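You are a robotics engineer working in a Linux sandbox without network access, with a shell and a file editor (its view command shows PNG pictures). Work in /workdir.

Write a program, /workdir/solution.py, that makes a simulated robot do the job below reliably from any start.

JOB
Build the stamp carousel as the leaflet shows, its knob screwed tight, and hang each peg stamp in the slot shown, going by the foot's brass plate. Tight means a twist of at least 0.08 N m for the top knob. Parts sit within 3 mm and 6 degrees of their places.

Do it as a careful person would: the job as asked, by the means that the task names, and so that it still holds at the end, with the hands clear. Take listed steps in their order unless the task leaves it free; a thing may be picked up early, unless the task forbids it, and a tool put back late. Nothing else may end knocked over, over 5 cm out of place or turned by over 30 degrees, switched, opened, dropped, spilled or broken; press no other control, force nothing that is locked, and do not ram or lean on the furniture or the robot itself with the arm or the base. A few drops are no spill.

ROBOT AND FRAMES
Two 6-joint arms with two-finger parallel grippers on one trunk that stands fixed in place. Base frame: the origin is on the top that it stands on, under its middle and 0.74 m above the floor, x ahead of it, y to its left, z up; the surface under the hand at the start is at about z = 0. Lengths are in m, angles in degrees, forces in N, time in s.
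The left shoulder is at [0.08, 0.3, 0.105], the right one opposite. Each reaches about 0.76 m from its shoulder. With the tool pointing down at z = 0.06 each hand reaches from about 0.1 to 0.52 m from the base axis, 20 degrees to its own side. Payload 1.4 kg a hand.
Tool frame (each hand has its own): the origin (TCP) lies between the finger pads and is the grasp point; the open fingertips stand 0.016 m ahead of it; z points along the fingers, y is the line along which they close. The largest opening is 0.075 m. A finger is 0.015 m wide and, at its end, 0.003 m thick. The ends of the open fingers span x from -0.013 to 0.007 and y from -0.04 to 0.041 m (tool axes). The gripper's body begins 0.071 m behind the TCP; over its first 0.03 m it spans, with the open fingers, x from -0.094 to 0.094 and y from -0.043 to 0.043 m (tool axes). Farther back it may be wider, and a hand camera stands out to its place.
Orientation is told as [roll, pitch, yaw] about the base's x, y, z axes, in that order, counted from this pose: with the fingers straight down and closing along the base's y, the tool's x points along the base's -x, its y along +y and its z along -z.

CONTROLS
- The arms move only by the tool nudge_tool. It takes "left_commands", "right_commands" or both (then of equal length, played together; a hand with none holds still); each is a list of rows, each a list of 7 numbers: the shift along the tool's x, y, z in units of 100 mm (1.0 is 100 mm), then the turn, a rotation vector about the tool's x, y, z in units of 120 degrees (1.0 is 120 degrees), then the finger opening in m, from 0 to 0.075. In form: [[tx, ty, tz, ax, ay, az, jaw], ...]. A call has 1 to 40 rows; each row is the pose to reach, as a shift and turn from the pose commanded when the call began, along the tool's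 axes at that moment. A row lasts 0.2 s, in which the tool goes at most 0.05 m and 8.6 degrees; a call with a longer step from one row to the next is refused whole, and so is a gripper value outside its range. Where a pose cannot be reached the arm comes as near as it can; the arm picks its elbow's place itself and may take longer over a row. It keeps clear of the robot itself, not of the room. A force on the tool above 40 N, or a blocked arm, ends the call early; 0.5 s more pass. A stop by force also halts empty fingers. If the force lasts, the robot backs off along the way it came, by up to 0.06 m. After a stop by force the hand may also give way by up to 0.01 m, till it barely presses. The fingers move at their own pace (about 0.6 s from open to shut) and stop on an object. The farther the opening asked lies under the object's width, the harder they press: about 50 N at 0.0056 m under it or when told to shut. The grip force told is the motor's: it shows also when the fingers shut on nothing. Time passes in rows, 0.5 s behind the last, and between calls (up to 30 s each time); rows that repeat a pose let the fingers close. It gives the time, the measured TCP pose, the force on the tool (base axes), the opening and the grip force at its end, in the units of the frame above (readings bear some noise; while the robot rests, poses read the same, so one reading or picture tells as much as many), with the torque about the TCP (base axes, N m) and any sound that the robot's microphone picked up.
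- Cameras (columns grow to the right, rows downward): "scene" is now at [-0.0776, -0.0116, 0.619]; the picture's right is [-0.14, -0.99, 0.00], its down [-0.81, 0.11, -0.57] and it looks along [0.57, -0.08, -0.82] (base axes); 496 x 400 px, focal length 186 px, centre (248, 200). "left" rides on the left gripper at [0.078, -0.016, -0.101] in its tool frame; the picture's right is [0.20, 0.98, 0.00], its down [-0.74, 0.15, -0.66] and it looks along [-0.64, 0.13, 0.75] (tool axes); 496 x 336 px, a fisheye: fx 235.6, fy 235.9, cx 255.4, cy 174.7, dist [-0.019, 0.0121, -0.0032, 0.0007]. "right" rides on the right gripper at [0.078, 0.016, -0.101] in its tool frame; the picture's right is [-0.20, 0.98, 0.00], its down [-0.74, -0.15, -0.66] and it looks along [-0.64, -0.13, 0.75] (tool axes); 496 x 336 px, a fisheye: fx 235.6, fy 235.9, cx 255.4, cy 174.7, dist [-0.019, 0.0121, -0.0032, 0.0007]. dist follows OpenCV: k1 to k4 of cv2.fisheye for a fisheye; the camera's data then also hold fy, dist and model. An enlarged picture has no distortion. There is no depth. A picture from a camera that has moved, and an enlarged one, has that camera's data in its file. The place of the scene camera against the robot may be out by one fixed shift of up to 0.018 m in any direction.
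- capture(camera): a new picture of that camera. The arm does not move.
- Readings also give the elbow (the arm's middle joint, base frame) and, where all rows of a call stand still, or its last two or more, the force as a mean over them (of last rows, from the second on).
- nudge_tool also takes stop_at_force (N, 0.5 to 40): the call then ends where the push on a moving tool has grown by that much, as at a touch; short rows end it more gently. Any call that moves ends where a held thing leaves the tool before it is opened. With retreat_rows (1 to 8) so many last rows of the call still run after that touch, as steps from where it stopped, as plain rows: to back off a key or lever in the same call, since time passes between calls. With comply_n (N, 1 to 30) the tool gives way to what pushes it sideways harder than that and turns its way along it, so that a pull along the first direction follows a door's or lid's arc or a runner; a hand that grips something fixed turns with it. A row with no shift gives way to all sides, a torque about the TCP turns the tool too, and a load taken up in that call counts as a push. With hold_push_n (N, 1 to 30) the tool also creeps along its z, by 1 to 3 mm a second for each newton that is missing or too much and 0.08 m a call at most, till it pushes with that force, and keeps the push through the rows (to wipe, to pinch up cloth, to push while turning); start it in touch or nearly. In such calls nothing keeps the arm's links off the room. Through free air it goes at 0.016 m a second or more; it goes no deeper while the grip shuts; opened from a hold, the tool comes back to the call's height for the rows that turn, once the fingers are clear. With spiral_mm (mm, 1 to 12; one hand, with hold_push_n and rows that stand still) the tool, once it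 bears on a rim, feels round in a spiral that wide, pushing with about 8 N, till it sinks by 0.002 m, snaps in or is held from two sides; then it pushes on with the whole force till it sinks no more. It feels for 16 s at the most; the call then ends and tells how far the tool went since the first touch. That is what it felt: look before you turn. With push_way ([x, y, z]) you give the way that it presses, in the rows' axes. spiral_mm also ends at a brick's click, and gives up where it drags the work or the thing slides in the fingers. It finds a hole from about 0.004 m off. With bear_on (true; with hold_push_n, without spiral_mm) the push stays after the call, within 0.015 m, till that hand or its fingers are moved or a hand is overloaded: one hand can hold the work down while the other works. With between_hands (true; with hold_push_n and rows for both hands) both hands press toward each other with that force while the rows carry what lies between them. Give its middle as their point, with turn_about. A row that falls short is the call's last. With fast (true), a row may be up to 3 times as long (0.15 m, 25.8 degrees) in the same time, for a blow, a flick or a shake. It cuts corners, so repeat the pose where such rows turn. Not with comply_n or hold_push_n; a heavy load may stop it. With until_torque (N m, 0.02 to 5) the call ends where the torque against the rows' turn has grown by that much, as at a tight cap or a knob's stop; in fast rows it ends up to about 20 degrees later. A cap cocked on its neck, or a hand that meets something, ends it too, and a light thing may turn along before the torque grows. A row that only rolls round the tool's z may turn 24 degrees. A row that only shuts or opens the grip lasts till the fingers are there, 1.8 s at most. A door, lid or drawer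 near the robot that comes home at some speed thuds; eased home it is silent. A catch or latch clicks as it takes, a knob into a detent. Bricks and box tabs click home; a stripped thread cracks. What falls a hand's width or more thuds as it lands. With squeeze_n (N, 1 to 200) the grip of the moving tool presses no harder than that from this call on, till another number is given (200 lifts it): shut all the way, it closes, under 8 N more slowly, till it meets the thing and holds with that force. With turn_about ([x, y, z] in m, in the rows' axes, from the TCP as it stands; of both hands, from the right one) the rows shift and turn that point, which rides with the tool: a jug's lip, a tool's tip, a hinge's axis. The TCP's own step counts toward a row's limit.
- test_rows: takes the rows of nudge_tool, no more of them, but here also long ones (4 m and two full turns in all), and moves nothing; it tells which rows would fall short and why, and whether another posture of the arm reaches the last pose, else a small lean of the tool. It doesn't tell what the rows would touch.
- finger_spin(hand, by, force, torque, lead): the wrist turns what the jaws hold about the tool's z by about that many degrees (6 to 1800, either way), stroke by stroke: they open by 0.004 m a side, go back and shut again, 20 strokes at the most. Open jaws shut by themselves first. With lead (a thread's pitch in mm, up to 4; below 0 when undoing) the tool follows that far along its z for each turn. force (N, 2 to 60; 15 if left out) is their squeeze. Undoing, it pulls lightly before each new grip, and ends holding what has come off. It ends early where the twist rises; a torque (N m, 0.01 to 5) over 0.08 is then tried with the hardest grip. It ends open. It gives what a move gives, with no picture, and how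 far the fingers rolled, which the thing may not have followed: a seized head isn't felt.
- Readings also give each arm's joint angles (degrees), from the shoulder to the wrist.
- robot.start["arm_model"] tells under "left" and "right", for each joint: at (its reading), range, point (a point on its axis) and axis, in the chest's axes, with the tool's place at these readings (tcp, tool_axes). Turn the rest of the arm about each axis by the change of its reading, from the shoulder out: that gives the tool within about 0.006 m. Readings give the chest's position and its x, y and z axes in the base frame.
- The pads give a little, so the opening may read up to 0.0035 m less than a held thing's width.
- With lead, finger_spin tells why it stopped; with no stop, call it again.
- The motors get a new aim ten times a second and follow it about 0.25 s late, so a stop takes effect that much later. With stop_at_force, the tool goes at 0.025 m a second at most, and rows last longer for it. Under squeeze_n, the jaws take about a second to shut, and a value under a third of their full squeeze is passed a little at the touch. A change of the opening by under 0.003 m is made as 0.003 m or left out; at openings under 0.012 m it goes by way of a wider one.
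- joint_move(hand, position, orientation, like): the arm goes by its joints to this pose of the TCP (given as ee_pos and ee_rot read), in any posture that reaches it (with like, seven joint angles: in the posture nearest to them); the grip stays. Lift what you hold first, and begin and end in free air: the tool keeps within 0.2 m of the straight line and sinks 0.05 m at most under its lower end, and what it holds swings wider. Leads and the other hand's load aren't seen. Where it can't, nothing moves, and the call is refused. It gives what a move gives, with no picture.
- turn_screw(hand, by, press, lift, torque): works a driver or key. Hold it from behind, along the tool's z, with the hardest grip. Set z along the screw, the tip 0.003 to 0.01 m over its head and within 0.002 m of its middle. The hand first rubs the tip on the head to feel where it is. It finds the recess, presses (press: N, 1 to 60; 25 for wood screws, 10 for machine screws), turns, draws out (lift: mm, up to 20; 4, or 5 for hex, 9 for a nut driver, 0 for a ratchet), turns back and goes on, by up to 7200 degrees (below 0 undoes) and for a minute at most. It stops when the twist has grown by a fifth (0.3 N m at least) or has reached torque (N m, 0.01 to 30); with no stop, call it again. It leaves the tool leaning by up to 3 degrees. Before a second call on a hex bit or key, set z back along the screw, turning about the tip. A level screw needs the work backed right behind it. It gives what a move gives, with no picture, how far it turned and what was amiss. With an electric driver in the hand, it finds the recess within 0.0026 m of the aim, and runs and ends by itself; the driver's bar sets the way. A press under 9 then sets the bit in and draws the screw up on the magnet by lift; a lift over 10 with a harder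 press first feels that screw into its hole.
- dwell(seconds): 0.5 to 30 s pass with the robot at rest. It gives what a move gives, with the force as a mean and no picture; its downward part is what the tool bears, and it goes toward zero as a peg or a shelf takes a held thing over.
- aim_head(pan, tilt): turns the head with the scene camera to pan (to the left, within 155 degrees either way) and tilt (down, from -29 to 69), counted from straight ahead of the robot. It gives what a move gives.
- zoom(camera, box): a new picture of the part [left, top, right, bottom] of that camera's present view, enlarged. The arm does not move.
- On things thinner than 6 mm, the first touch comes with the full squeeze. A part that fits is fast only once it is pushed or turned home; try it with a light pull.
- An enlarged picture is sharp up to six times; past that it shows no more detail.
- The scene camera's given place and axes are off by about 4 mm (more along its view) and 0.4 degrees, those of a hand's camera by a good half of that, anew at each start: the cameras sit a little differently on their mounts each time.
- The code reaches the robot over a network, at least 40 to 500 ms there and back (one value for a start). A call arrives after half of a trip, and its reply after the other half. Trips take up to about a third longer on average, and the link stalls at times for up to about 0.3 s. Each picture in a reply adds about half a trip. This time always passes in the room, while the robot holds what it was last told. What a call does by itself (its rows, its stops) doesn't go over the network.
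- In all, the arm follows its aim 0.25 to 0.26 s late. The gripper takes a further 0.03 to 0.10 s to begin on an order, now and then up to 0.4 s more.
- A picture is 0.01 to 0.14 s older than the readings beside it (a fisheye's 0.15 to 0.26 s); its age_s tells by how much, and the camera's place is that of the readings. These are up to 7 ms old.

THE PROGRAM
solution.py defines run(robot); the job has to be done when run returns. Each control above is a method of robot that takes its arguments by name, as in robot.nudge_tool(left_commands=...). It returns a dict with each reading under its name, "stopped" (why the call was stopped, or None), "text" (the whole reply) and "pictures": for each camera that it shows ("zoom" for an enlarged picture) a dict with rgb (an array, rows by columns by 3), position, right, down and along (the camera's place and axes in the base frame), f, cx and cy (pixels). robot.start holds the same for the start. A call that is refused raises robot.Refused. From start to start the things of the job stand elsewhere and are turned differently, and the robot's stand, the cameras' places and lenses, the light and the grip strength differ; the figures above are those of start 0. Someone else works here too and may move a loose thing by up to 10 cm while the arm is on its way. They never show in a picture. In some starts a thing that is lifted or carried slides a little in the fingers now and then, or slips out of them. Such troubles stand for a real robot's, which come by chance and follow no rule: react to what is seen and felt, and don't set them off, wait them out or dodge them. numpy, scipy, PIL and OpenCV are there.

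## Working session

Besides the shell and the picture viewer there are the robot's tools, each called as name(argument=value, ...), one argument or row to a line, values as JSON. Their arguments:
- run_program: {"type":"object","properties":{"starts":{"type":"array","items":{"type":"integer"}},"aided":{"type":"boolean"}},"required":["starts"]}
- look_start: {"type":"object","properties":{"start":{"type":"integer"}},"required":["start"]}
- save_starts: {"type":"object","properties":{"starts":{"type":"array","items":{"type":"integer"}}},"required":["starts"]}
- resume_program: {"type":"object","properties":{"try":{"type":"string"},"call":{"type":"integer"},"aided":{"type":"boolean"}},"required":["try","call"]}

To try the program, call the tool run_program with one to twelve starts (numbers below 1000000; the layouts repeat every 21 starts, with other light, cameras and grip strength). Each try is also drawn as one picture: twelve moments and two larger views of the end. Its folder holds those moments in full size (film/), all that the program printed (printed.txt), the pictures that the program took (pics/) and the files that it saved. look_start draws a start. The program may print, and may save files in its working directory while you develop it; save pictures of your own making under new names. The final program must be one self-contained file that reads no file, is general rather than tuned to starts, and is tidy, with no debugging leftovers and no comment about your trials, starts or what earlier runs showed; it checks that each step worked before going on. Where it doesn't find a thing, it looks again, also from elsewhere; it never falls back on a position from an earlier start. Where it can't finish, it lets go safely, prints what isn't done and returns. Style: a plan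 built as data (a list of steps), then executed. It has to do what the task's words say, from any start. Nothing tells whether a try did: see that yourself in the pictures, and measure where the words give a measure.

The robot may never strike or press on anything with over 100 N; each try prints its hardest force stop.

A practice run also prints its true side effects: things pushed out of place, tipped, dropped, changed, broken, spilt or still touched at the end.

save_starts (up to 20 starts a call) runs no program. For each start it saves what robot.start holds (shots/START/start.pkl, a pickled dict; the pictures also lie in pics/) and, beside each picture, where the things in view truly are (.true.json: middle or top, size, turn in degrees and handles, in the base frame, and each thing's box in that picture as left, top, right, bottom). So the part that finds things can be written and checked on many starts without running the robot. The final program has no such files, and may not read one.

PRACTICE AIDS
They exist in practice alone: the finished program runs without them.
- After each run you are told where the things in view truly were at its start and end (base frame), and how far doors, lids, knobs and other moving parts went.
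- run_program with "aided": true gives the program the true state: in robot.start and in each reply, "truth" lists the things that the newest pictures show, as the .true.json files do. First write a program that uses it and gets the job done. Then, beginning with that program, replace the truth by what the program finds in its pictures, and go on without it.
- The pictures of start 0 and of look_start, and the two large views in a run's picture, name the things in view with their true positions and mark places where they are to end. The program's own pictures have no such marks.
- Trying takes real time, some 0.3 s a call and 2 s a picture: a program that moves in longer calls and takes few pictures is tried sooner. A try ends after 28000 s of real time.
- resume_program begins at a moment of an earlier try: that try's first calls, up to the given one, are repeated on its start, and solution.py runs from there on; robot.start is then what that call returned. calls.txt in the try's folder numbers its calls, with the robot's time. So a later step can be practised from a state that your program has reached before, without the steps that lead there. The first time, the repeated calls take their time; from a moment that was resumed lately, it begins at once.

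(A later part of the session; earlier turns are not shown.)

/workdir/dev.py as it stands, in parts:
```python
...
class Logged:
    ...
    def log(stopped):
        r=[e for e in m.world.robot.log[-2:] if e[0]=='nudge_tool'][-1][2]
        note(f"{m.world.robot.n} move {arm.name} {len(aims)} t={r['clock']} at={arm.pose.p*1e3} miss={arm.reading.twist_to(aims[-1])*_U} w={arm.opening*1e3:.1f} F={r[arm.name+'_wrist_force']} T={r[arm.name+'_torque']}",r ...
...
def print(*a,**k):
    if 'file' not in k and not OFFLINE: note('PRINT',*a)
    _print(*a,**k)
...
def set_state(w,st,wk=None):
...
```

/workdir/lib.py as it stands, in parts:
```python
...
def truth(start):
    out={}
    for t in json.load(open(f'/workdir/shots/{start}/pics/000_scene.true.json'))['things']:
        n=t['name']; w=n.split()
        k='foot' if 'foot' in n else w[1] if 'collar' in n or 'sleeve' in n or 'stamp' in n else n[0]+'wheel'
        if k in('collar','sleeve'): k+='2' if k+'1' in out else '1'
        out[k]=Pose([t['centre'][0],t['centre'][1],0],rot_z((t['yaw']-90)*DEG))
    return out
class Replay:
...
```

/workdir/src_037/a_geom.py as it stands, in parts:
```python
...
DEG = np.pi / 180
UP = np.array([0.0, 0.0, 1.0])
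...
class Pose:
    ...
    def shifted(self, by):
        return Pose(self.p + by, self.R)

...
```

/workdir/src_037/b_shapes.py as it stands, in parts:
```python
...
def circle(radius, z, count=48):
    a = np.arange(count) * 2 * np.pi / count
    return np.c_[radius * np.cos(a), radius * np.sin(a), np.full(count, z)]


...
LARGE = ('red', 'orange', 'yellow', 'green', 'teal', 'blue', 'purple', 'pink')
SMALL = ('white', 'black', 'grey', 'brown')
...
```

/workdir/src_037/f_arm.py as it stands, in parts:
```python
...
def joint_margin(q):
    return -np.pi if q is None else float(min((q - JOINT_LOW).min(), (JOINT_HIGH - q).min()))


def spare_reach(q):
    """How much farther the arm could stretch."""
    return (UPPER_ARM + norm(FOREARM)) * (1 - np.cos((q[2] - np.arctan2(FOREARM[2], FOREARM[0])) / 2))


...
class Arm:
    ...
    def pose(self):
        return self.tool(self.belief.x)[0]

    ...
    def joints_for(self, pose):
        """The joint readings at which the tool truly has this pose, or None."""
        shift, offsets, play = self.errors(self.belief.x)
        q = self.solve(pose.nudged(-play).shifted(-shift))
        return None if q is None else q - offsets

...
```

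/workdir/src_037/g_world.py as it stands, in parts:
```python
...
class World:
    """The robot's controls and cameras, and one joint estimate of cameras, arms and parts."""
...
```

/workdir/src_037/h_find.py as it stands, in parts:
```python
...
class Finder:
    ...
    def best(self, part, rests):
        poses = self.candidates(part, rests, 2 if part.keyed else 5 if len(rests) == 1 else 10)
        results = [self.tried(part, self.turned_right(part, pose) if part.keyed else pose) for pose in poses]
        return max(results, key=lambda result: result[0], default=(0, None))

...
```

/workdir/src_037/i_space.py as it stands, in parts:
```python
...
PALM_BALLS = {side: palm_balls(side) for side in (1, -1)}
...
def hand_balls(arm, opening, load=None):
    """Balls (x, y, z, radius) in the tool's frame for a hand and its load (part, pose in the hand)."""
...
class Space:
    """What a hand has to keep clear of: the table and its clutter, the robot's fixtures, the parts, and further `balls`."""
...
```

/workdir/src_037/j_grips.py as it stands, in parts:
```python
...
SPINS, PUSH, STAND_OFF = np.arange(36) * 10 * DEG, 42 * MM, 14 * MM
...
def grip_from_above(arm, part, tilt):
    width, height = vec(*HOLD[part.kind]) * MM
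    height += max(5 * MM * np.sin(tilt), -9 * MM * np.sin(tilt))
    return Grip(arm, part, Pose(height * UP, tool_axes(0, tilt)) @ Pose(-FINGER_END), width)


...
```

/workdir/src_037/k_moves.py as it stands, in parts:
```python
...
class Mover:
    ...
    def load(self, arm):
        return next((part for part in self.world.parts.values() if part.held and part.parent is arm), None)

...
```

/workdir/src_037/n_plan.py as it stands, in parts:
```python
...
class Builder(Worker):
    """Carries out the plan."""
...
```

```bash
cd /workdir; cat src/f_arm.py src/k_moves.py; python3 t61.py 037_start59:393 black; python3 t61.py 037_start59:421 black
```

```text
# ---------------------------------------------------------------- the arms

DOWN = np.diag([-1.0, 1.0, -1.0])
WRIST_TO_TOOL = np.array([[0, 0, 1.0], [0, 1, 0], [-1, 0, 0]])
JOINT_LOW, JOINT_HIGH = vec(-148, -88, 2, -88, 2, -118) * DEG, vec(173, 118, 175, 88, 178, 118) * DEG
UPPER_ARM, FOREARM, WRIST, TOOL = 0.264, vec(0.245, 0, 0.06), 0.074, vec(0.1664, 0, -0.044)
BACKLASH = 0.08 * DEG
PLAY = vec(0.55 * MM, 0.55 * MM, 0.55 * MM, 0.16 * DEG, 0.16 * DEG, 0.16 * DEG)
OPEN = 0.075


def tool_axes(yaw, tilt):
    """Fingers pointing down, leaning by `tilt` toward `yaw`, and closing level."""
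    return rot_z(yaw) @ rot_y(-tilt) @ DOWN


def joint_margin(q):
    return -np.pi if q is None else float(min((q - JOINT_LOW).min(), (JOINT_HIGH - q).min()))


def spare_reach(q):
    """How much farther the arm could stretch."""
    return (UPPER_ARM + norm(FOREARM)) * (1 - np.cos((q[2] - np.arctan2(FOREARM[2], FOREARM[0])) / 2))


def carried(parent, rest, x=None, at=None):
    """Pose and slopes of a thing that sits at `rest` on a parent (pose, slopes), off by the unknowns x[at]."""
    pose = parent[0] @ (rest if at is None else rest.nudged(x[at]))
    slopes = parent[1].copy()
    slopes[:3] -= skew(pose.p - parent[0].p) @ slopes[3:]
    if at is not None:
        slopes[:3, at.start:at.start + 3] += parent[0].R
        slopes[3:, at.start + 3:at.stop] += parent[0].R
    return pose, slopes


class Arm:
    """An arm's kinematics, its last readings, and how its true pose differs from them."""

    def __init__(self, name, belief, start):
        self.name, self.belief = name, belief
        self.side = 1 if name == 'left' else -1
        self.shoulder = vec(0.06, 0.3 * self.side, 0.105)
        belief.reset(name, [5 * MM, 5 * MM, 3 * MM] + list(vec(0.6, 0.8, 0.8, 1.8, 1.5, 3.0) * DEG))
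        belief.reset(name + ' play', PLAY)
        belief.reset(name + ' eye', [2.2 * MM] * 3 + [0.25 * DEG] * 3)
        self.lag, self.base_angle = 0.0, 0.0
        self.read(start)
        self.command, self.droop, self.jaw = self.reading, np.zeros(6), OPEN
        self.target, self.way_back, self.mishaps, self.held_width = None, [], [], 0.0
        self.mount = self.reading.inverse() @ View(start['pictures'][name]).stated
        self.shapes = dict(palm=palm_shape(self.side), finger={s: finger_shape(s) for s in (1, -1)},
                           rim={s: rim_shape(s) for s in (1, -1)})

    def chain(self, q):
        """The tool's pose, and a point and the axis of each joint."""
        s = -self.side
        R = rot_z(s * q[0])
        points, axes = [self.shoulder, self.shoulder + 0.02 * R[:, 0]], [s * UP] + [R[:, 1]] * 3
        for angle, link in ((q[1], UPPER_ARM * UP), (q[2] - np.pi / 2, FOREARM), (q[3], vec(WRIST, 0, 0))):
            R = R @ rot_y(angle)
            points.append(points[-1] + R @ link)
        axes.append(-s * R[:, 2])
        R = R @ rot_z(-s * (q[4] - np.pi / 2))
        axes.append(s * R[:, 0])
        R = R @ rot_x(s * q[5])
        return Pose(points[-1] + R @ TOOL, R @ WRIST_TO_TOOL), np.array(points + points[-1:]), np.array(axes)

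    def solve(self, pose):
        """The joint angles of a tool pose, or None where it is too far."""
        s = -self.side
        M = pose.R @ WRIST_TO_TOOL.T
        wrist = pose.p - M @ TOOL - self.shoulder
        heading = azimuth(wrist)
        M = rot_z(-heading) @ M
        pitch = np.arctan2(-M[2, 0], M[0, 0])
        r, z = np.hypot(wrist[0], wrist[1]) - 0.02 - WRIST * np.cos(pitch), wrist[2] + WRIST * np.sin(pitch)
        a, b, d = UPPER_ARM, norm(FOREARM), np.hypot(r, z)
        if not 0.03 < d < a + b - 0.002:
            return None
        lean = np.arctan2(r, z) - np.arccos((a * a + d * d - b * b) / (2 * a * d))
        elbow = np.pi - np.arccos((a * a + b * b - d * d) / (2 * a * b)) + np.arctan2(FOREARM[2], FOREARM[0])
        return vec(s * heading, lean, elbow, pitch - lean - elbow + np.pi / 2,
                   np.pi / 2 - s * np.arcsin(np.clip(M[1, 0], -1, 1)), s * np.arctan2(-M[1, 2], M[1, 1]))

    def read(self, reply):
        R = Rotation.from_euler('xyz', reply[self.name + '_ee_rot'], degrees=True).as_matrix() @ DOWN
        self.reading = Pose(reply[self.name + '_ee_pos'], R)
        self.joints = self.solve(self.reading)
        if self.joints is None:
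            self.joints = np.delete(reply[self.name + '_joint angles'], 2) * DEG
        self.opening, self.force = reply[self.name + '_grip_width'], norm(reply[self.name + '_wrist_force'])
        self.pass_through(self.joints)

    def pass_through(self, q):
        """Follows the base joint's backlash."""
        if abs(q[0] - self.base_angle) > BACKLASH:
            self.lag = float(np.clip(self.lag - (q[0] - self.base_angle), -BACKLASH, BACKLASH))
            self.base_angle = q[0]

    def errors(self, x):
        own = x[self.belief.at[self.name]]
        return own[:3], own[3:] + vec(self.lag, 0, 0, 0, 0, 0), x[self.belief.at[self.name + ' play']]

    def tool(self, x):
        """The tool's true pose and its slopes."""
        shift, offsets, play = self.errors(x)
        pose, points, axes = self.chain(self.joints + offsets)
        slopes, first = np.zeros((6, len(x))), self.belief.at[self.name].start
        slopes[:3, first:first + 3] = np.eye(3)
        slopes[:, first + 3:first + 9] = np.c_[np.cross(axes, pose.p - points), axes].T
        slopes[:, self.belief.at[self.name + ' play']] = np.eye(6)
        return pose.shifted(shift).nudged(play), slopes

    @property
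    def pose(self):
        return self.tool(self.belief.x)[0]

    @property
    def aim(self):
        """The reading at which the arm should come to rest under its present command."""
        return self.command.nudged(self.droop)

    def joints_for(self, pose):
        """The joint readings at which the tool truly has this pose, or None."""
        shift, offsets, play = self.errors(self.belief.x)
        q = self.solve(pose.nudged(-play).shifted(-shift))
        return None if q is None else q - offsets

    def pose_at(self, q):
        shift, offsets, play = self.errors(self.belief.x)
        return self.chain(q + offsets)[0].shifted(shift).nudged(play)

    def bodies(self, tool, own_camera):
        """The hand as a camera sees it."""
        bodies = {f'{self.name} palm': (self.shapes['palm'][:1 if own_camera else None], *tool)}
        for s in (1, -1):
            finger = carried(tool, Pose([0, s * self.opening / 2, 0]))
            bodies[f'{self.name} finger {s}'] = (self.shapes['finger'][s], *finger)
            if own_camera:
                bodies[f'rim {s}'] = (self.shapes['rim'][s], *finger)
        return bodies
# ---------------------------------------------------------------- moving

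SETTLED = np.repeat([1.5 * MM, 0.6 * DEG], 3)


def row(command, aim, jaw):
    twist = command.twist_to(aim)
    return [float(v) for v in (*(twist[:3] @ command.R / 0.1), *(twist[3:] @ command.R / (120 * DEG)), jaw)]


class Mover:
    """Moves the arms by their true poses."""

    def __init__(self, world):
        self.world, self.arms = world, list(world.arms.values())

    def load(self, arm):
        return next((part for part in self.world.parts.values() if part.held and part.parent is arm), None)

    def other(self, arm):
        return self.arms[arm is self.arms[0]]

    def bulk(self, arm, opening=0):
        """Balls for a hand as it is now, with its load, or opened farther."""
        part = self.load(arm)
        return hand_balls(arm, max(arm.opening, opening), part and (part, self.world.local(part)))

    def play(self, arm, aims, **options):
        """Plays aims, poses as the robot should come to read them, as rows. Returns why it was stopped, if it was."""
        before, commands = arm.reading, [aim.nudged(-arm.droop) for aim in aims]
        rows = [row(arm.command, command, arm.jaw) for command in commands]
        reply = self.world.call('nudge_tool', **{arm.name + '_commands': rows}, **options)
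        stopped = reply['stopped'] or ('the arm fell short of a pose' if 'out of reach' in reply['text'] else None)
        arm.command = arm.reading.nudged(-arm.droop) if stopped else commands[-1]
        gone = before.twist_to(arm.reading)
        self.world.belief.fade(arm.name + ' play', 0.95 * np.exp(-norm(gone[:3]) / 0.1 - norm(gone[3:]) / (30 * DEG)), PLAY)
        part = self.load(arm)
        if part and stopped:
            self.world.call('dwell', seconds=1.0)
        if part and arm.opening < arm.held_width - 5 * MM:
            self.world.lose(part)
            arm.way_back = [arm.pose.shifted(HOVER * UP)]
            raise Trouble(f'{part.name} has slipped out of the fingers')
        return stopped

    def aims_along(self, arm, legs, pace):
        """Aims that take the tool along legs (lists of true poses), pausing after each. `pace` is a row's length."""
        aims, q, lag, turn_pace = [arm.aim], arm.joints, arm.lag, 7.5 * DEG * min(1, pace / 0.012)
        for leg in legs:
            joints = [arm.joints_for(pose) for pose in leg]
            if min(joint_margin(angles) for angles in joints) < -0.5 * DEG:
                raise Trouble('a pose is out of reach')
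            if abs(joints[-1][0] - q[0]) > 0.04 * DEG:
                lag = -np.sign(joints[-1][0] - q[0]) * BACKLASH
            poses = aims[-1:] + [arm.chain(angles + vec(arm.lag - lag, 0, 0, 0, 0, 0))[0] for angles in joints]
            steps = [a.twist_to(b) for a, b in zip(poses, poses[1:])]
            total = np.r_[0, np.cumsum([max(norm(step[:3]) / pace, norm(step[3:]) / turn_pace, 1e-6) for step in steps])]
            for at in np.linspace(0, total[-1], int(np.ceil(total[-1])) + 1)[1:]:
                k = min(np.searchsorted(total, at), len(steps)) - 1
                aims.append(poses[k].nudged(steps[k] * (at - total[k]) / (total[k + 1] - total[k])))
            aims.append(aims[-1])
            q = joints[-1]
        return aims[1:] + aims[-1:]

    def follow(self, arm, legs, pace=0.03, free=False):
        """Takes the tool along legs and learns how far it rests from its command; in `free` air a large miss counts in full."""
        aims = self.aims_along(arm, legs, pace)
        for first in range(0, len(aims), 40):
            stopped = self.play(arm, aims[first:first + 40])
            if stopped:
                raise Trouble(stopped)
        miss = arm.aim.twist_to(arm.reading)
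        if norm(miss[:3]) > 12 * MM and arm.force > 12:
            arm.way_back = arm.way_back or [arm.pose.shifted(HOVER * UP)]
            raise Trouble('the hand has met something')
        arm.droop += 0.45 * miss.clip(-SETTLED, SETTLED) + free * (miss - miss.clip(-1.5 * SETTLED, 1.5 * SETTLED))

    def glide(self, arm, *goals, pace=0.012):
        """Straight moves from goal to goal. Returns how far the tool stays behind the last."""
        stops = [arm.pose, *goals]
        way = unit(stops[-1].p - stops[-2].p)
        self.follow(arm, [line(a, b) for a, b in zip(stops, stops[1:])], pace)
        return way @ (goals[-1].p - arm.pose.p)

    def settle(self, arm, goal, within, axes=np.eye(3)):
        """Corrects the tool till it is within these distances of the goal along these axes."""
        for _ in range(3):
            miss = arm.pose.twist_to(goal)
            if np.all(np.abs(miss[:3] @ axes) < within) and norm(miss[3:]) < 1.2 * DEG:
                break
            self.glide(arm, goal, pace=0.006)

    def set_jaw(self, arm, opening, **options):
        arm.jaw = opening
        self.play(arm, [arm.aim] * 3, **options)

    def way_to(self, arm, goal, opening=0):
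        """The legs of a way to a pose that is clear of all things, or None."""
        balls, other, detour = self.bulk(arm, opening), self.other(arm), self.parking(arm)
        space = Space(self.world, balls=placed(self.bulk(other), other.pose))
        legs = route(space, arm, arm.pose, goal, balls)
        if legs is None:
            halves = [route(space, arm, start, end, balls) for start, end in ((arm.pose, detour), (detour, goal))]
            legs = None if None in halves else halves[0] + halves[1]
        return legs

    def travel(self, arm, goal, opening=0):
        arm.target, legs = goal, self.way_to(arm, goal, opening)
        if legs is None:
            raise Trouble('there is no clear way')
        arm.jaw, arm.way_back = opening or arm.jaw, []
        if legs:
            self.follow(arm, legs, free=True)

    def back_out(self, arm):
        """Leaves a tight place by the way that was noted for it, first letting go of what is not to be carried."""
        if arm.jaw == 0 and not self.load(arm):
            self.set_jaw(arm, min(arm.opening + 0.01, OPEN))
        way, arm.way_back = arm.way_back, []
        joints = [raised(arm, pose.shifted(-1 * MM * UP), pose.p[2]) for pose in way]
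        way = [arm.pose_at(q) for q in joints if q is not None]
        if way:
            self.glide(arm, *way, pace=0.008)

    def parking(self, arm):
        """Where a hand waits: out at its side, but with a load well over the table."""
        place = vec(0.28, 0.23, 0.2) if self.load(arm) else vec(0.22, 0.36, 0.25)
        return Pose(place * [1, arm.side, 1], tool_axes(10 * DEG * arm.side, 35 * DEG))

    def parked(self, arm):
        return norm(arm.pose.p - self.parking(arm).p) < 0.02

    def park(self, arm):
        """Takes a hand to where it waits. The other one goes first if it is in the way."""
        if not self.parked(arm):
            if self.way_to(arm, self.parking(arm)) is None:
                self.travel(self.other(arm), self.parking(self.other(arm)))
            self.travel(arm, self.parking(arm))

    def park_both(self):
        for arm in sorted(self.arms, key=lambda arm: (len(arm.mishaps), abs(arm.pose.p[1]))):
            self.park(arm)
[ 113.92 -207.08    0.  ] [0. 0. 1.] [-206.91 -240.84   23.2 ]
direct None 0.16056227684020996
right [ 300. -280.    0.] None
right [ 350. -280.    0.] None
right [ 400. -280.    0.] None
left [400. 220.   0.] None
[ 114.55 -203.65    0.  ] [0. 0. 1.] [-206.38 -237.53   23.2 ]
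direct None 0.16222310066223145
right [ 300. -280.    0.] None
right [ 350. -280.    0.] None
right [ 400. -280.    0.] None
left [400. 220.   0.] None
```

```bash
cd /workdir; cat lib.py | head -60; cat > t82.py <<'EOF'
from lib import *
run,n=sys.argv[1].split(':'); R=Replay(run); w=World(R); k=Builder(w); set_state(w,pickle.load(open(f'{R.dir}/ck{n}.pkl','rb')))
p=w.parts[sys.argv[2]]; pose=w.pose(p); space=Space(w,[p])
print(pose.p*1e3)
for arm in k.arms:
  for tilt in (-54,-44,-34,-24,-14,-4,6,14,22,30,36,44,54):
    g=grip_from_above(arm,p,tilt*DEG); best=None
    for spin in SPINS:
      tool=g.tool(pose,spin); m=99; sr=9; gp=9; pl=9; who=None
      for up in (0,0.012,0.025,g.hover):
        t=tool.shifted(up*UP); q=arm.joints_for(t); m=min(m,joint_margin(q)/DEG)
        if q is None or m<-10: break
        sr=min(sr,spare_reach(q)); palm=PALM_BALLS[arm.side]; pl=min(pl,(t(palm[:,:3])[:,2]-palm[:,3]).min())
        room=space.room(arm,t,hand_balls(arm,g.wide))[1:]
        if room.min()<gp: gp=room.min(); who=(int(room.argmin()),len(room))
      else:
        sc=min(m-2.5,sr*1e3-12,pl*1e3-10,gp*1e3-0.8)
        if best is None or sc>best[0]: best=(sc,spin/DEG,m,sr*1e3,pl*1e3,gp*1e3,who,np.round(arm.joints_for(tool)/DEG))
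    print(arm.name,tilt,best and '%.1f spin %.0f margin %.1f reach %.1f palm %.1f gap %.1f %s %s'%best)
EOF
python3 t82.py 037_start59:421 black
```

```text
import os; os.environ['OMP_NUM_THREADS']='1'; os.environ['OPENBLAS_NUM_THREADS']='1'
import pickle,json,glob,sys,time
for f in sorted(glob.glob('/workdir/'+os.environ.get('SRC','src')+'/*.py')): exec(compile(open(f).read(),f,'exec'))
from mont import mont
exec(compile(open('/workdir/dev.py').read(),'dev.py','exec'))
np.set_printoptions(precision=2,suppress=True,linewidth=200)
U=np.repeat([1e3,57.3],3)
def truth(start):
    out={}
    for t in json.load(open(f'/workdir/shots/{start}/pics/000_scene.true.json'))['things']:
        n=t['name']; w=n.split()
        k='foot' if 'foot' in n else w[1] if 'collar' in n or 'sleeve' in n or 'stamp' in n else n[0]+'wheel'
        if k in('collar','sleeve'): k+='2' if k+'1' in out else '1'
        out[k]=Pose([t['centre'][0],t['centre'][1],0],rot_z((t['yaw']-90)*DEG))
    return out
class Replay:
    class Refused(Exception): pass
    def __init__(s,run):
        s.dir=f'/workdir/runs/{run}'; s.log=pickle.load(open(s.dir+'/log.pkl','rb')); s.n=0
        files=iter(sorted((f for f in glob.glob(s.dir+'/pics/*.png') if not os.path.basename(f).startswith('000_')),key=lambda f:int(os.path.basename(f).split('_')[0])))
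        files=list(files); extra=len(files)-sum(len(e[2]['pictures']) for e in s.log); files=iter(files[extra:] if 0<extra<=3 and os.path.exists(s.dir+'/first.txt') else files)
        s.files={(n+1,c):next(files,None) for n,e in enumerate(s.log) for c in e[2]['pictures']}
        f=s.dir+'/start.pkl'
        s.start=pickle.load(open(f if os.path.exists(f) else f'/workdir/shots/{run.split("start")[1]}/start.pkl','rb'))
    def reply(s,n):
        name,kw,r,_=s.log[n-1]; r=dict(r)
        r['pictures']={c:dict(p,rgb=cv2.imread(s.files[n,c])[:,:,::-1]) for c,p in r['pictures'].items()}
        return r
    def __getattr__(s,name):
        def g(**kw):
            s.n+=1; assert s.log[s.n-1][0]==name,(s.n,name,s.log[s.n-1][0]); return s.reply(s.n)
        return g
def overlay(w,s,scale=1,gamma=0.7,label=False):
    view=s.view; im=(255*(view.rgb[:,:,::-1]/255.)**gamma).astype('u1'); im=cv2.resize(im,None,fx=scale,fy=scale,interpolation=cv2.INTER_CUBIC)
    x=w.belief.x; seen=set()
    for o in outlines(view,w.camera(s.camera,view,x)[0],{k:b[:2] for k,b in w.bodies(s.camera,x).items()}):
        if o.piece.material=='robot' or o.piece.kind=='rim': continue
        for p in o.uv[o.free]: cv2.circle(im,tuple(np.round(((p+.5)*scale-.5)*8).astype(int)),6,(0,255,0),-1,cv2.LINE_AA,3)
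        if label and o.name not in seen: cv2.putText(im,o.name,tuple((o.uv.max(0)*scale).astype(int)),0,0.5,(0,255,255),1); seen.add(o.name)
    return im

def snapshot(run,n,_c={}):
    """World and sighting as they were just before the measure at call n."""
    if run not in _c: _c[run]=Replay(run)
    R=_c[run]; st=pickle.load(open(f'{R.dir}/m/{n:04d}.pkl','rb')); w=World(R); set_state(w,st)
    first=int(open(R.dir+'/first.txt').read()) if os.path.exists(R.dir+'/first.txt') else 0
    pic=list(R.reply(n-first)['pictures'].values())[0]
    return w,w.sighting(st['camera'],View(pic)),st['names']
def snaps(run): return sorted(int(os.path.basename(f)[:-4]) for f in glob.glob(f'/workdir/runs/{run}/m/*.pkl'))
def verdicts(w,s,names,scale=1,gamma=0.6):
    view=s.view; im=(255*(view.rgb[:,:,::-1]/255.)**gamma).astype('u1'); im=cv2.resize(im,None,fx=scale,fy=scale,interpolation=cv2.INTER_CUBIC)
    x=w.belief.x; cam,cs=w.camera(s.camera,view,x); B=w.bodies(s.camera,x); seen=outlines(view,cam,{k:b[:2] for k,b in B.items()})
    for name in names:
        ps=[o for o in seen if o.name==name and o.free.any()]
        if not ps: continue
        t=Trace(view,name,ps,cam,cs,*B[name][1:]); t.search(s.image,4); t.evidence(0*x,0)
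        for p,f,a in zip(t.uv,t.support>0.15,t.alien): cv2.circle(im,tuple(np.round(((p+.5)*scale-.5)*8).astype(int)),9,(0,255,0) if f else (0,0,255) if a else (0,255,255),-1,cv2.LINE_AA,3)
    return im
[ 114.55 -203.65    0.  ]
left -54 -3.4 spin 30 margin 25.0 reach 52.2 palm 7.8 gap -2.6 (5, 64) [63. 52. 72. 52. 36. 93.]
left -44 -2.8 spin 20 margin 1.5 reach 9.2 palm 28.2 gap -1.4 (5, 64) [65. 62. 45. 77. 46. 80.]
left -34 -5.9 spin 30 margin 18.5 reach 37.7 palm 48.3 gap -5.1 (5, 64) [67. 49. 65. 61. 56. 96.]
left -24 -7.5 spin 30 margin 11.8 reach 25.7 palm 67.8 gap -6.7 (5, 64) [70. 49. 59. 67. 66. 99.]
left -14 -9.0 spin 30 margin 3.3 reach 12.1 palm 85.9 gap -8.2 (5, 64) [ 74.  51.  51.  74.  76. 101.]
left -4 -12.3 spin 40 margin -2.6 reach 6.7 palm 102.1 gap -11.5 (5, 64) [ 77.  52.  48.  78.  86. 115.]
left 6 None
left 14 None
left 22 -10.7 spin 330 margin 4.4 reach 2.9 palm 98.3 gap -9.9 (5, 64) [ 86.  52.  45.  69. 108.  51.]
left 30 -8.2 spin 340 margin 8.6 reach 9.3 palm 80.4 gap -7.4 (5, 64) [ 89.  50.  50.  68. 118.  63.]
left 36 -7.7 spin 210 margin 10.7 reach 13.4 palm 65.9 gap -6.9 (5, 64) [ 76.  50.  53.  67.  55. -74.]
left 44 -6.2 spin 210 margin 17.6 reach 25.0 palm 45.8 gap -5.4 (5, 64) [ 73.  47.  59.  61.  47. -75.]
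left 54 -5.1 spin 210 margin 20.8 reach 31.7 palm 19.7 gap -4.3 (5, 64) [ 70.  46.  66.  55.  37. -76.]
right -54 -3.4 spin 330 margin 0.3 reach 251.4 palm 7.8 gap -2.6 (5, 64) [  2.  18. 137.  73.  64.  20.]
right -44 0.2 spin 0 margin 2.7 reach 223.6 palm 28.2 gap 3.7 (5, 64) [ 24.  16. 129.  76.  73.  18.]
right -34 1.3 spin 0 margin 5.7 reach 231.7 palm 48.3 gap 2.1 (5, 64) [ 26.   6. 132.  72.  75.  22.]
right -24 -0.1 spin 0 margin 8.5 reach 240.6 palm 67.8 gap 0.7 (5, 64) [ 29.  -5. 136.  69.  78.  27.]
right -14 -1.6 spin 0 margin 11.0 reach 250.0 palm 85.9 gap -0.8 (5, 64) [ 34. -15. 139.  67.  82.  33.]
right -4 -2.8 spin 0 margin 13.1 reach 259.7 palm 102.1 gap -2.0 (5, 64) [ 40. -26. 143.  65.  87.  40.]
right 6 -3.3 spin 0 margin 14.1 reach 267.8 palm 108.2 gap -2.5 (5, 64) [ 50. -35. 145.  65.  94.  50.]
right 14 -4.9 spin 0 margin 13.6 reach 272.8 palm 107.0 gap -4.1 (63, 64) [ 60. -40. 147.  65. 102.  60.]
right 22 -5.8 spin 350 margin 9.2 reach 273.4 palm 98.3 gap -5.0 (5, 64) [ 74. -40. 147.  70. 112.  83.]
right 30 -5.6 spin 350 margin 4.8 reach 274.6 palm 80.4 gap -4.8 (5, 64) [ 88. -37. 147.  74. 119.  99.]
right 36 -6.0 spin 350 margin 0.9 reach 275.6 palm 65.9 gap -5.2 (5, 64) [ 97. -33. 147.  77. 124. 111.]
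right 44 -10.9 spin 130 margin -8.4 reach 278.6 palm 45.8 gap -8.8 (5, 64) [  12.  -25.  147.   82.   52. -126.]
right 54 None
```

```bash
cd /workdir; ls runs/037_start59/pics | head -20; python3 - <<'EOF'
from lib import *
R=Replay('037_start59')
for (n,c),f in list(R.files.items())[:30]: print(n,c,R.log[n-1][0],R.log[n-1][1] if R.log[n-1][0]!='nudge_tool' else '',f)
EOF
```

```text
000_left.json
000_left.png
000_right.json
000_right.png
000_scene.json
000_scene.png
005_scene.json
005_scene.png
006_zoom.json
006_zoom.png
007_zoom.json
007_zoom.png
008_zoom.json
008_zoom.png
009_zoom.json
009_zoom.png
010_zoom.json
010_zoom.png
011_zoom.json
011_zoom.png
4 scene capture {'camera': 'scene'} /workdir/runs/037_start59/pics/005_scene.png
5 zoom zoom {'camera': 'scene', 'box': [83.03150543816477, 129.03246289155578, 192.51891284557217, 217.32875918785209]} /workdir/runs/037_start59/pics/006_zoom.png
6 zoom zoom {'camera': 'scene', 'box': [192.51891284557217, 129.03246289155578, 302.0063202529796, 217.32875918785209]} /workdir/runs/037_start59/pics/007_zoom.png
7 zoom zoom {'camera': 'scene', 'box': [302.0063202529796, 129.03246289155578, 411.493727660387, 217.32875918785209]} /workdir/runs/037_start59/pics/008_zoom.png
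8 zoom zoom {'camera': 'scene', 'box': [83.03150543816477, 217.32875918785209, 192.51891284557217, 305.62505548414833]} /workdir/runs/037_start59/pics/009_zoom.png
9 zoom zoom {'camera': 'scene', 'box': [192.51891284557217, 217.32875918785209, 302.0063202529796, 305.62505548414833]} /workdir/runs/037_start59/pics/010_zoom.png
10 zoom zoom {'camera': 'scene', 'box': [302.0063202529796, 217.32875918785209, 411.493727660387, 305.62505548414833]} /workdir/runs/037_start59/pics/011_zoom.png
12 left capture {'camera': 'left'} /workdir/runs/037_start59/pics/014_left.png
14 left capture {'camera': 'left'} /workdir/runs/037_start59/pics/016_left.png
16 left capture {'camera': 'left'} /workdir/runs/037_start59/pics/019_left.png
18 left capture {'camera': 'left'} /workdir/runs/037_start59/pics/021_left.png
20 left capture {'camera': 'left'} /workdir/runs/037_start59/pics/024_left.png
23 right capture {'camera': 'right'} /workdir/runs/037_start59/pics/028_right.png
25 right capture {'camera': 'right'} /workdir/runs/037_start59/pics/030_right.png
27 right capture {'camera': 'right'} /workdir/runs/037_start59/pics/033_right.png
29 right capture {'camera': 'right'} /workdir/runs/037_start59/pics/035_right.png
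31 right capture {'camera': 'right'} /workdir/runs/037_start59/pics/038_right.png
33 zoom zoom {'camera': 'scene', 'box': [83.03150543816477, 129.03246289155578, 192.51891284557217, 217.32875918785209]} /workdir/runs/037_start59/pics/040_zoom.png
34 zoom zoom {'camera': 'scene', 'box': [192.51891284557217, 129.03246289155578, 302.0063202529796, 217.32875918785209]} /workdir/runs/037_start59/pics/041_zoom.png
35 zoom zoom {'camera': 'scene', 'box': [302.0063202529796, 129.03246289155578, 411.493727660387, 217.32875918785209]} /workdir/runs/037_start59/pics/042_zoom.png
36 zoom zoom {'camera': 'scene', 'box': [83.03150543816477, 217.32875918785209, 192.51891284557217, 305.62505548414833]} /workdir/runs/037_start59/pics/043_zoom.png
37 zoom zoom {'camera': 'scene', 'box': [192.51891284557217, 217.32875918785209, 302.0063202529796, 305.62505548414833]} /workdir/runs/037_start59/pics/044_zoom.png
38 zoom zoom {'camera': 'scene', 'box': [302.0063202529796, 217.32875918785209, 411.493727660387, 305.62505548414833]} /workdir/runs/037_start59/pics/045_zoom.png
42 left capture {'camera': 'left'} /workdir/runs/037_start59/pics/051_left.png
44 zoom zoom {'camera': 'left', 'box': [197.33522482090558, 58.71292192306662, 318.9571410473996, 180.3348381495606]} /workdir/runs/037_start59/pics/054_zoom.png
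50 left capture {'camera': 'left'} /workdir/runs/037_start59/pics/062_left.png
51 zoom zoom {'camera': 'left', 'box': [188.87946553243688, 56.14134779228958, 328.40237548786655, 195.66425774771926]} /workdir/runs/037_start59/pics/063_zoom.png
53 zoom zoom {'camera': 'left', 'box': [178.9131333293733, 68.59093121357772, 326.8347259502372, 216.5125238344416]} /workdir/runs/037_start59/pics/065_zoom.png
57 zoom zoom {'camera': 'left', 'box': [180.91107188314822, 70.77643804464637, 328.7501203041532, 218.61548646565134]} /workdir/runs/037_start59/pics/070_zoom.png
65 left capture {'camera': 'left'} /workdir/runs/037_start59/pics/080_left.png
```

View /workdir/runs/037_start59/pics/011_zoom.png

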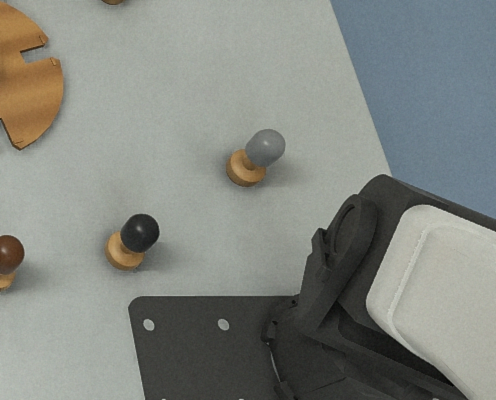

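```bash
cd /workdir; cat t45.py t50.py | head -120; cat exp14.py
```

```text
from lib import *
from scipy.optimize import least_squares
Ts,lab,Q,PT,AX=pickle.load(open('sc.pkl','rb'))
R=Replay('026_start0'); w=World(R); L=w.arms['left']
hb=hand_balls(L,0.03)
grp=np.array(['camera' if b[0]>0.08 else 'stalk' if b[3]==0.008 else 'finger' if b[3]==0 else 'motor' if b[3]>0.018 else 'palm' for b in hb])
W=np.einsum('nij,kj->nki',Ts[:,:,:3],hb[:,:3])+Ts[:,None,:,3]
def seg(P,a,b):
    a=np.broadcast_to(a,(len(P),3))[:,None]; d=np.broadcast_to(b,(len(P),3))[:,None]-a
    t=np.clip(((P-a)*d).sum(-1)/(d*d).sum(-1),0,1); return np.linalg.norm(P-a-t[...,None]*d,axis=-1)
e=AX[:,1]; S=L.shoulder
segs={'sh':(PT[:,1]-0.02*e,PT[:,1]+0.02*e),'up':(PT[:,1],PT[:,2]),'col':(S*[1,1,0],S*[1,1,0.6]),'mast':(vec(0,0,0),vec(0,0,.7)),'ocol':(S*[1,-1,0],S*[1,-1,1]+[0.02,0,0])}
F={}
for k,(a,b) in segs.items():
    d=seg(W,a,b)-hb[:,3]
    for g in set(grp): F[k,g]=d[:,grp==g].min(1)*1e3
    F[k,'fore']=seg(PT[:,2,None]+(PT[:,3]-PT[:,2])[:,None]*np.linspace(0.6 if k=='up' else 0,1,12)[:,None],a,b).min(1)*1e3
    F[k,'wrist']=seg(PT[:,4,None],a,b).min(1)*1e3
if __name__=='__main__':
    left=lab>0
    for _ in range(14):
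        best=None
        for k,v in F.items():
            th=np.percentile(v[lab==0],0.05); n=(left&(v<th+5)).sum()
            if not best or n>best[0]: best=n,k,th
        n,k,th=best; left&=~(F[k]<th+5); print(k,'free min %.1f'%th,n,'left',left.sum(),'free lost',(F[k][lab==0]<th+5).sum())
        if n==0: break
    for i in np.where(left)[0][:400:10]: print(lab[i],Ts[i,:,3]*1e3,(Q[i]/DEG).round(0),min((round(v[i]-np.percentile(v[lab==0],0.05)),k) for k,v in F.items()))
from t45 import *
hb=hand_balls(L,OPEN); W=np.einsum('nij,kj->nki',Ts[:,:,:3],hb[:,:3])+Ts[:,None,:,3]
cam=hb[:,0]>0.02; rad=hb[:,3]
def boxd(c,h): 
    Wm=W.copy(); Wm[...,1]=abs(Wm[...,1]); return np.linalg.norm(np.maximum(abs(Wm-c)-h,0),axis=-1)
G={'sh':np.linalg.norm(W-PT[:,1,None],axis=-1),'up':seg(W,PT[:,1],PT[:,2]),'mast':seg(W,vec(0,0,0),vec(0,0,.7)),'osh':np.linalg.norm(W-(S*[1,-1,1]+[0.02,0,0]),axis=-1),
   'plate':boxd(vec(.06,.3,0),vec(.036,.1,.02)),'col':np.minimum(seg(W,S*[1,1,0],S*[1,1,.7]),seg(W,S*[1,-1,0],S*[1,-1,.7]))}
G={k:(v-rad).min(1)*1e3 for k,v in G.items()}
left=lab>0
for k,th in (('sh',51),('up',44),('mast',65),('plate',30),('osh',70),('col',60)):
    hit=G[k]<th; print(k,'free pct',np.percentile(G[k][lab==0],[0,0.1,0.5]).round(0),'boundary',np.percentile(G[k][left&hit],[5,50,95]).round(0) if (left&hit).any() else '',(left&hit).sum(),'free lost',(hit&(lab==0)).sum()); left&=~hit
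print(left.sum())
for i in np.where(left)[0][:30]: print(lab[i],(Ts[i,:,3]*1e3).round(0),(Q[i]/DEG).round(0),{k:round(v[i]) for k,v in G.items()})
def run(robot):
    robot=Logged(robot)
    try:
        k=restore(robot,'028_start33',548)
        go_on(k)
    except Exception: note(tb())
    finally: robot.save()
```

```bash
cd /workdir; cat > t83.py <<'EOF'
from lib import *
pts=[]
for s in range(20):
    for k,p in truth(s).items(): pts.append((s,k,*(p.p[:2]*1e3)))
def dplate(x,y): return np.hypot(max(x-96,0),max(200-abs(y),0))
for s,k,x,y in sorted(pts,key=lambda t:dplate(*t[2:]))[:22]: print(s,k,round(x),round(y),'plate %.0f col %.0f mast %.0f'%(dplate(x,y),np.hypot(x-60,abs(y)-300),np.hypot(x,y)))
print()
for s,k,x,y in sorted(pts,key=lambda t:np.hypot(t[2]-60,abs(t[3])-300))[:12]: print(s,k,round(x),round(y),'plate %.0f col %.0f mast %.0f'%(dplate(x,y),np.hypot(x-60,abs(y)-300),np.hypot(x,y)))
print()
for s,k,x,y in sorted(pts,key=lambda t:np.hypot(t[2],t[3]))[:12]: print(s,k,round(x),round(y),'plate %.0f col %.0f mast %.0f'%(dplate(x,y),np.hypot(x-60,abs(y)-300),np.hypot(x,y)))
im=np.full((800,600,3),255,'u1')
col=dict(foot=(0,0,0),lwheel=(0,0,255),swheel=(0,128,255),knob=(255,0,255))
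for s,k,x,y in pts:
    c=col.get(k,(255,0,0) if k in SMALL else (0,160,0) if k in LARGE else (128,128,128))
    cv2.circle(im,(int(x),int(400-y)),3,c,-1)
for sg in (1,-1):
    cv2.rectangle(im,(24,400-sg*200),(96,400-sg*399),(0,0,0),1); cv2.circle(im,(60,400-sg*300),55,(0,0,0),1)
cv2.imwrite('o.png',im)
EOF
python3 t83.py; sed -n 1,200p src/m_work.py
```

```text
11 purple 135 199 plate 39 col 126 mast 240
15 purple 136 203 plate 40 col 123 mast 244
19 yellow 139 272 plate 43 col 84 mast 305
13 yellow 142 234 plate 46 col 105 mast 274
17 yellow 155 285 plate 59 col 96 mast 324
7 yellow 156 199 plate 60 col 139 mast 253
12 yellow 158 264 plate 62 col 104 mast 308
8 yellow 150 164 plate 65 col 163 mast 222
15 white 155 -166 plate 68 col 164 mast 227
6 white 168 -197 plate 72 col 149 mast 259
7 white 171 -220 plate 75 col 137 mast 279
10 yellow 173 215 plate 77 col 141 mast 276
14 yellow 173 280 plate 77 col 115 mast 329
5 yellow 171 176 plate 79 col 166 mast 245
6 purple 145 135 plate 81 col 186 mast 198
13 white 180 -226 plate 84 col 141 mast 289
9 yellow 183 301 plate 87 col 123 mast 352
15 yellow 188 232 plate 92 col 145 mast 299
18 yellow 189 291 plate 93 col 129 mast 347
19 purple 189 198 plate 93 col 164 mast 274
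2 purple 159 129 plate 95 col 198 mast 205
0 yellow 191 216 plate 95 col 156 mast 288

19 yellow 139 272 plate 43 col 84 mast 305
17 yellow 155 285 plate 59 col 96 mast 324
12 yellow 158 264 plate 62 col 104 mast 308
13 yellow 142 234 plate 46 col 105 mast 274
14 yellow 173 280 plate 77 col 115 mast 329
9 yellow 183 301 plate 87 col 123 mast 352
15 purple 136 203 plate 40 col 123 mast 244
11 purple 135 199 plate 39 col 126 mast 240
18 yellow 189 291 plate 93 col 129 mast 347
7 white 171 -220 plate 75 col 137 mast 279
7 yellow 156 199 plate 60 col 139 mast 253
13 white 180 -226 plate 84 col 141 mast 289

2 swheel 144 -4 plate 202 col 308 mast 144
1 swheel 140 -38 plate 168 col 274 mast 145
15 swheel 147 -15 plate 192 col 298 mast 148
19 swheel 144 -59 plate 149 col 255 mast 156
6 swheel 156 4 plate 205 col 311 mast 156
14 swheel 159 2 plate 208 col 314 mast 159
18 swheel 153 -64 plate 147 col 254 mast 166
13 red 151 72 plate 139 col 245 mast 167
9 swheel 162 -46 plate 168 col 274 mast 168
3 swheel 171 1 plate 213 col 319 mast 171
4 swheel 162 -57 plate 157 col 264 mast 172
17 red 160 64 plate 150 col 256 mast 172
# ---------------------------------------------------------------- handling the parts

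SQUEEZE = 25
SLOT_LIFT, THREAD_PITCH, KNOB_PRESSED = 6.5 * MM, 1 * MM, SPINDLE_TOP - 7.5 * MM
# The twist at which a stroke of the knob ends, well over the 0.08 N m that count as tight.
TWIST = 0.15
# Doubt (mm, degrees) of a part's place in the fingers, and of a stamp's in its slot.
HELD, HUNG = (0.9, 0.4, 0.9, 0.8, 1.5, 0.8), (1.2, 1.2, 0.3, 1.5, 1.5, 0)


class Worker(Looker):
    """Takes and fits the parts. Each way of fitting has a second half that tells how the part sits, as `peer` does."""

    # -- taking and putting down

    def reach_round(self, part, grip, spin, opening):
        """Puts the open fingers round a part where it rests or is held out. Tells whether the part is there."""
        world, arm = self.world, grip.arm

        def goal(up):
            return grip.tool(world.pose(part), spin).shifted(up * (world.pose(part).axis if part.held else UP))

        height = 0.03 if part.mounted else grip.hover if part.loose else HOVER
        self.hover(arm, goal(height), opening)
        arm.way_back = [goal(height)]
        self.glide(arm, goal(height - 0.006), goal(0.016))
        seen = self.peer(arm, part, world.pose(part)(part.middle * UP), 0.075)
        if part.loose and not seen:
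            world.lose(part)
        if not part.known or seen is False:
            return False
        self.glide(arm, goal(0), pace=0.008)
        self.settle(arm, goal(0), 1.2 * MM)
        if part.kind == 'collar' and part.loose and grip.from_above:
            self.glide(arm, goal(-3 * MM), pace=0.003)
        return True

    def shut_on(self, part, grip):
        self.set_jaw(grip.arm, 0.0, squeeze_n=SQUEEZE)
        if abs(grip.arm.opening - grip.width + 1 * MM) > 3 * MM:
            if part.loose:
                self.world.lose(part)
            raise Trouble(f'{part.name} is not in the fingers')
        grip.arm.held_width = grip.arm.opening

    def grasp(self, part, grip, spin, opening):
        """Closes the fingers on a part, which centres it between them."""
        if not self.reach_round(part, grip, spin, opening):
            raise Trouble(f'{part.name} is not under the hand')
        self.shut_on(part, grip)
        held = grip.arm.pose.inverse() @ self.world.pose(part) @ Pose(grip.pivot * UP)
        centred = Pose(held.p * [1, 0, 1], turn_onto(held.axis, held.axis * ([0, 1, 0] if grip.by_ends else [1, 0, 1])) @ held.R)
        self.world.put(part, grip.arm, centred @ Pose(-grip.pivot * UP), HELD, grip.pivot)

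    def take(self, part, pick):
        """Takes a part off the table."""
        arm = pick.grip.arm
        self.grasp(part, pick.grip, pick.spin, pick.grip.wide)
        lifts = [0.003 * UP, pick.way_out + 0.003 * UP] * int(pick.way_out.any()) + [pick.way_out + HOVER * UP]
        arm.way_back = [arm.pose.shifted(lifts[-1])]
        self.glide(arm, *[arm.pose.shifted(lift) for lift in lifts])

    def grip_on(self, part):
        """The grip in which a part is held."""
        return Grip(part.parent, part, self.world.local(part).inverse(), part.parent.opening + 1 * MM)

    def grip_at(self, part, seat):
        """The easiest grip and turn for a part that is on its seat."""
        choice = choose_turn(seat, [grip_from_above(arm, part, tilt * DEG) for arm in self.arms for tilt in seat.tilts])
        if not choice:
            raise Trouble(f'{part.name} is out of reach')
        return choice

    def watch_hold(self, part, point, sure):
        """Measures how the part sits in the fingers, and what lies round the point. Unless `sure`, an unclear sight will do."""
        world, arm = self.world, part.parent
        world.unsettle(part, 0.6, 0.05, 0.6, 0.2, 1, 0.2)
        if part.keyed:
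            world.measure(world.capture(arm.name))
        seen = self.peer(arm, part, point)
        if seen or seen is None and not sure:
            return True
        world.unsettle(part, 4, 0.3, 4, 1, 10, 1)
        world.measure(world.capture(arm.name))
        return bool(self.peer(arm, part, point))

    def check_hold(self, part, point, sure=True):
        if not self.watch_hold(part, point, sure):
            raise Trouble(f'{part.name} is not seen in the fingers')

    def goal(self, part, parent, place, turn):
        """The tool's pose that brings the held part to a place on the parent."""
        return self.world.pose(parent) @ place @ Pose(R=rot_z(turn)) @ self.world.local(part).inverse()

    def let_go(self, grip, rise):
        """Opens the fingers and lifts the hand."""
        self.set_jaw(grip.arm, grip.ajar)
        grip.arm.way_back = [grip.arm.pose.shifted(rise * UP)]
        self.back_out(grip.arm)

    def nudge_foot(self, amount):
        """Notes that a touch may have moved the foot by so many millimetres and degrees."""
        self.world.unsettle(self.world.foot, amount, amount, 0, 0, 0, amount)

    def off_seat(self, part, seat):
        return norm(self.world.local(part)(part.pivot * UP) - seat.home(part.pivot * UP))

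    def put_down(self, part, seat, grip, turn):
        """Sets a part on the table."""
        world, arm = self.world, grip.arm

        def goal(up):
            return self.goal(part, None, seat.home.shifted(up * UP), turn)

        self.travel(arm, goal(FLIGHT_FLOOR))
        self.look(arm)
        self.watch_hold(part, world.pose(part)(part.middle * UP), True)
        arm.way_back = [goal(FLIGHT_FLOOR)]
        self.glide(arm, goal(0.01))
        self.glide(arm, goal(-2 * MM), pace=0.004)
        world.lay(part, seat.home @ Pose(R=rot_z(turn)), 2, 3)
        self.let_go(grip, grip.hover)
        self.look(arm)

    def pass_over(self, part, seat):
        """Passes a part that was picked up toppled to the other hand. Tells whether there was a way to."""
        world, held = self.world, self.grip_on(part)
        choice = OtherHand(world, part, seat).choose(held)
        if choice:
            pose, grip, spin = choice
            self.park(grip.arm)
            self.travel(held.arm, held.tool(pose, 0))
            self.watch_hold(part, world.pose(part)(part.middle * UP), True)
            world.unsettle(part, 1.5, 1.5, 1.5, 1, 1, 1)
            self.grasp(part, grip, spin, grip.wide)
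            world.unsettle(part, 1, 0, 1, 1, 2, 1)
            self.set_jaw(held.arm, held.ajar)
            self.back_out(grip.arm)
            self.park(held.arm)
        return bool(choice)

    def push_carousel(self, part):
        """Slides the carousel, with shut fingers, off a part that lies under its rim. Tells whether there was a way to."""
        world = self.world
        push = choose_push(world, part)
        if push:
            arm, tool, way = push
            beside, over = tool.shifted(-STAND_OFF * way), tool.shifted(HOVER * UP - STAND_OFF * way)
            self.hover(arm, over, 1 * MM)
            arm.way_back = [beside, over]
            self.glide(arm, beside)
            try:
                behind = self.glide(arm, tool.shifted(0.7 * PUSH * way), pace=0.003)
                self.glide(arm, tool.shifted((PUSH + min(behind, 0.015)) * way), pace=0.003)
            finally:
                world.foot.rest = world.foot.rest.shifted(max(0, way @ (arm.pose.p - tool.p)) * way)
                self.nudge_foot(4)
            self.back_out(arm)
            self.survey()
        return bool(push)

    # -- the spindle

    def bring_to_spindle(self, part, turn):
        """Brings a part just over the spindle's top."""
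        self.travel(part.parent, self.goal(part, self.world.foot, Pose((SPINDLE_TOP + 0.016) * UP), turn))
        self.look(part.parent)
        self.check_hold(part, self.world.pose(self.world.foot)((SPINDLE_TOP + 0.004) * UP))
        self.glide(part.parent, self.goal(part, self.world.foot, Pose((SPINDLE_TOP + 0.005) * UP), turn))

    def lower_on_spindle(self, part, turn, start, end, slack, pace):
        """Lines a part up with the spindle at one height and lowers it toward another, till it lags by less than `slack`."""
        world, arm = self.world, part.parent

        def goal(height):
            return self.goal(part, world.foot, Pose(height * UP), turn)

        for _ in range(4):
            arm.way_back = [goal(SPINDLE_TOP + 0.016)]
            self.nudge_foot(0.2)
            self.check_hold(part, world.pose(world.foot)((start + 0.004) * UP), sure=False)
            self.settle(arm, goal(start), vec(0.6, 0.6, 2) * MM)
            if self.glide(arm, goal(end), pace=pace) < slack:
                return
            self.glide(arm, goal(start))
        raise Trouble(f'{part.name} does not go onto the spindle')

    def thread(self, part, seat, grip, turn):
        """Slides a collar, sleeve or wheel down the spindle."""
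        world, arm, lowest = self.world, grip.arm, seat.lowest(grip)
        self.bring_to_spindle(part, turn)
        stages = np.maximum(SPINDLE_TOP + vec(5, -7, -22) * MM, lowest)
        for start, end in zip(stages, stages[1:]):
            self.lower_on_spindle(part, turn, start, end, 3 * MM, 0.004)
        bottom = self.goal(part, world.foot, Pose(lowest * UP), turn)
        if lowest < stages[-1] - 4 * MM and self.glide(arm, bottom, pace=0.008) > 6 * MM:
            raise Trouble(f'{part.name} sticks on the spindle')
        self.nudge_foot(0.6)
        world.put(part, world.foot, seat.home, (0.5, 0.5, 1, 0.5, 0.5, 3) if part.keyed else (0.3, 0.3, 1, 0.3, 0.3, 0))
        self.let_go(grip, max(0.02, SPINDLE_TOP + 0.03 - arm.pose.p[2]))
```

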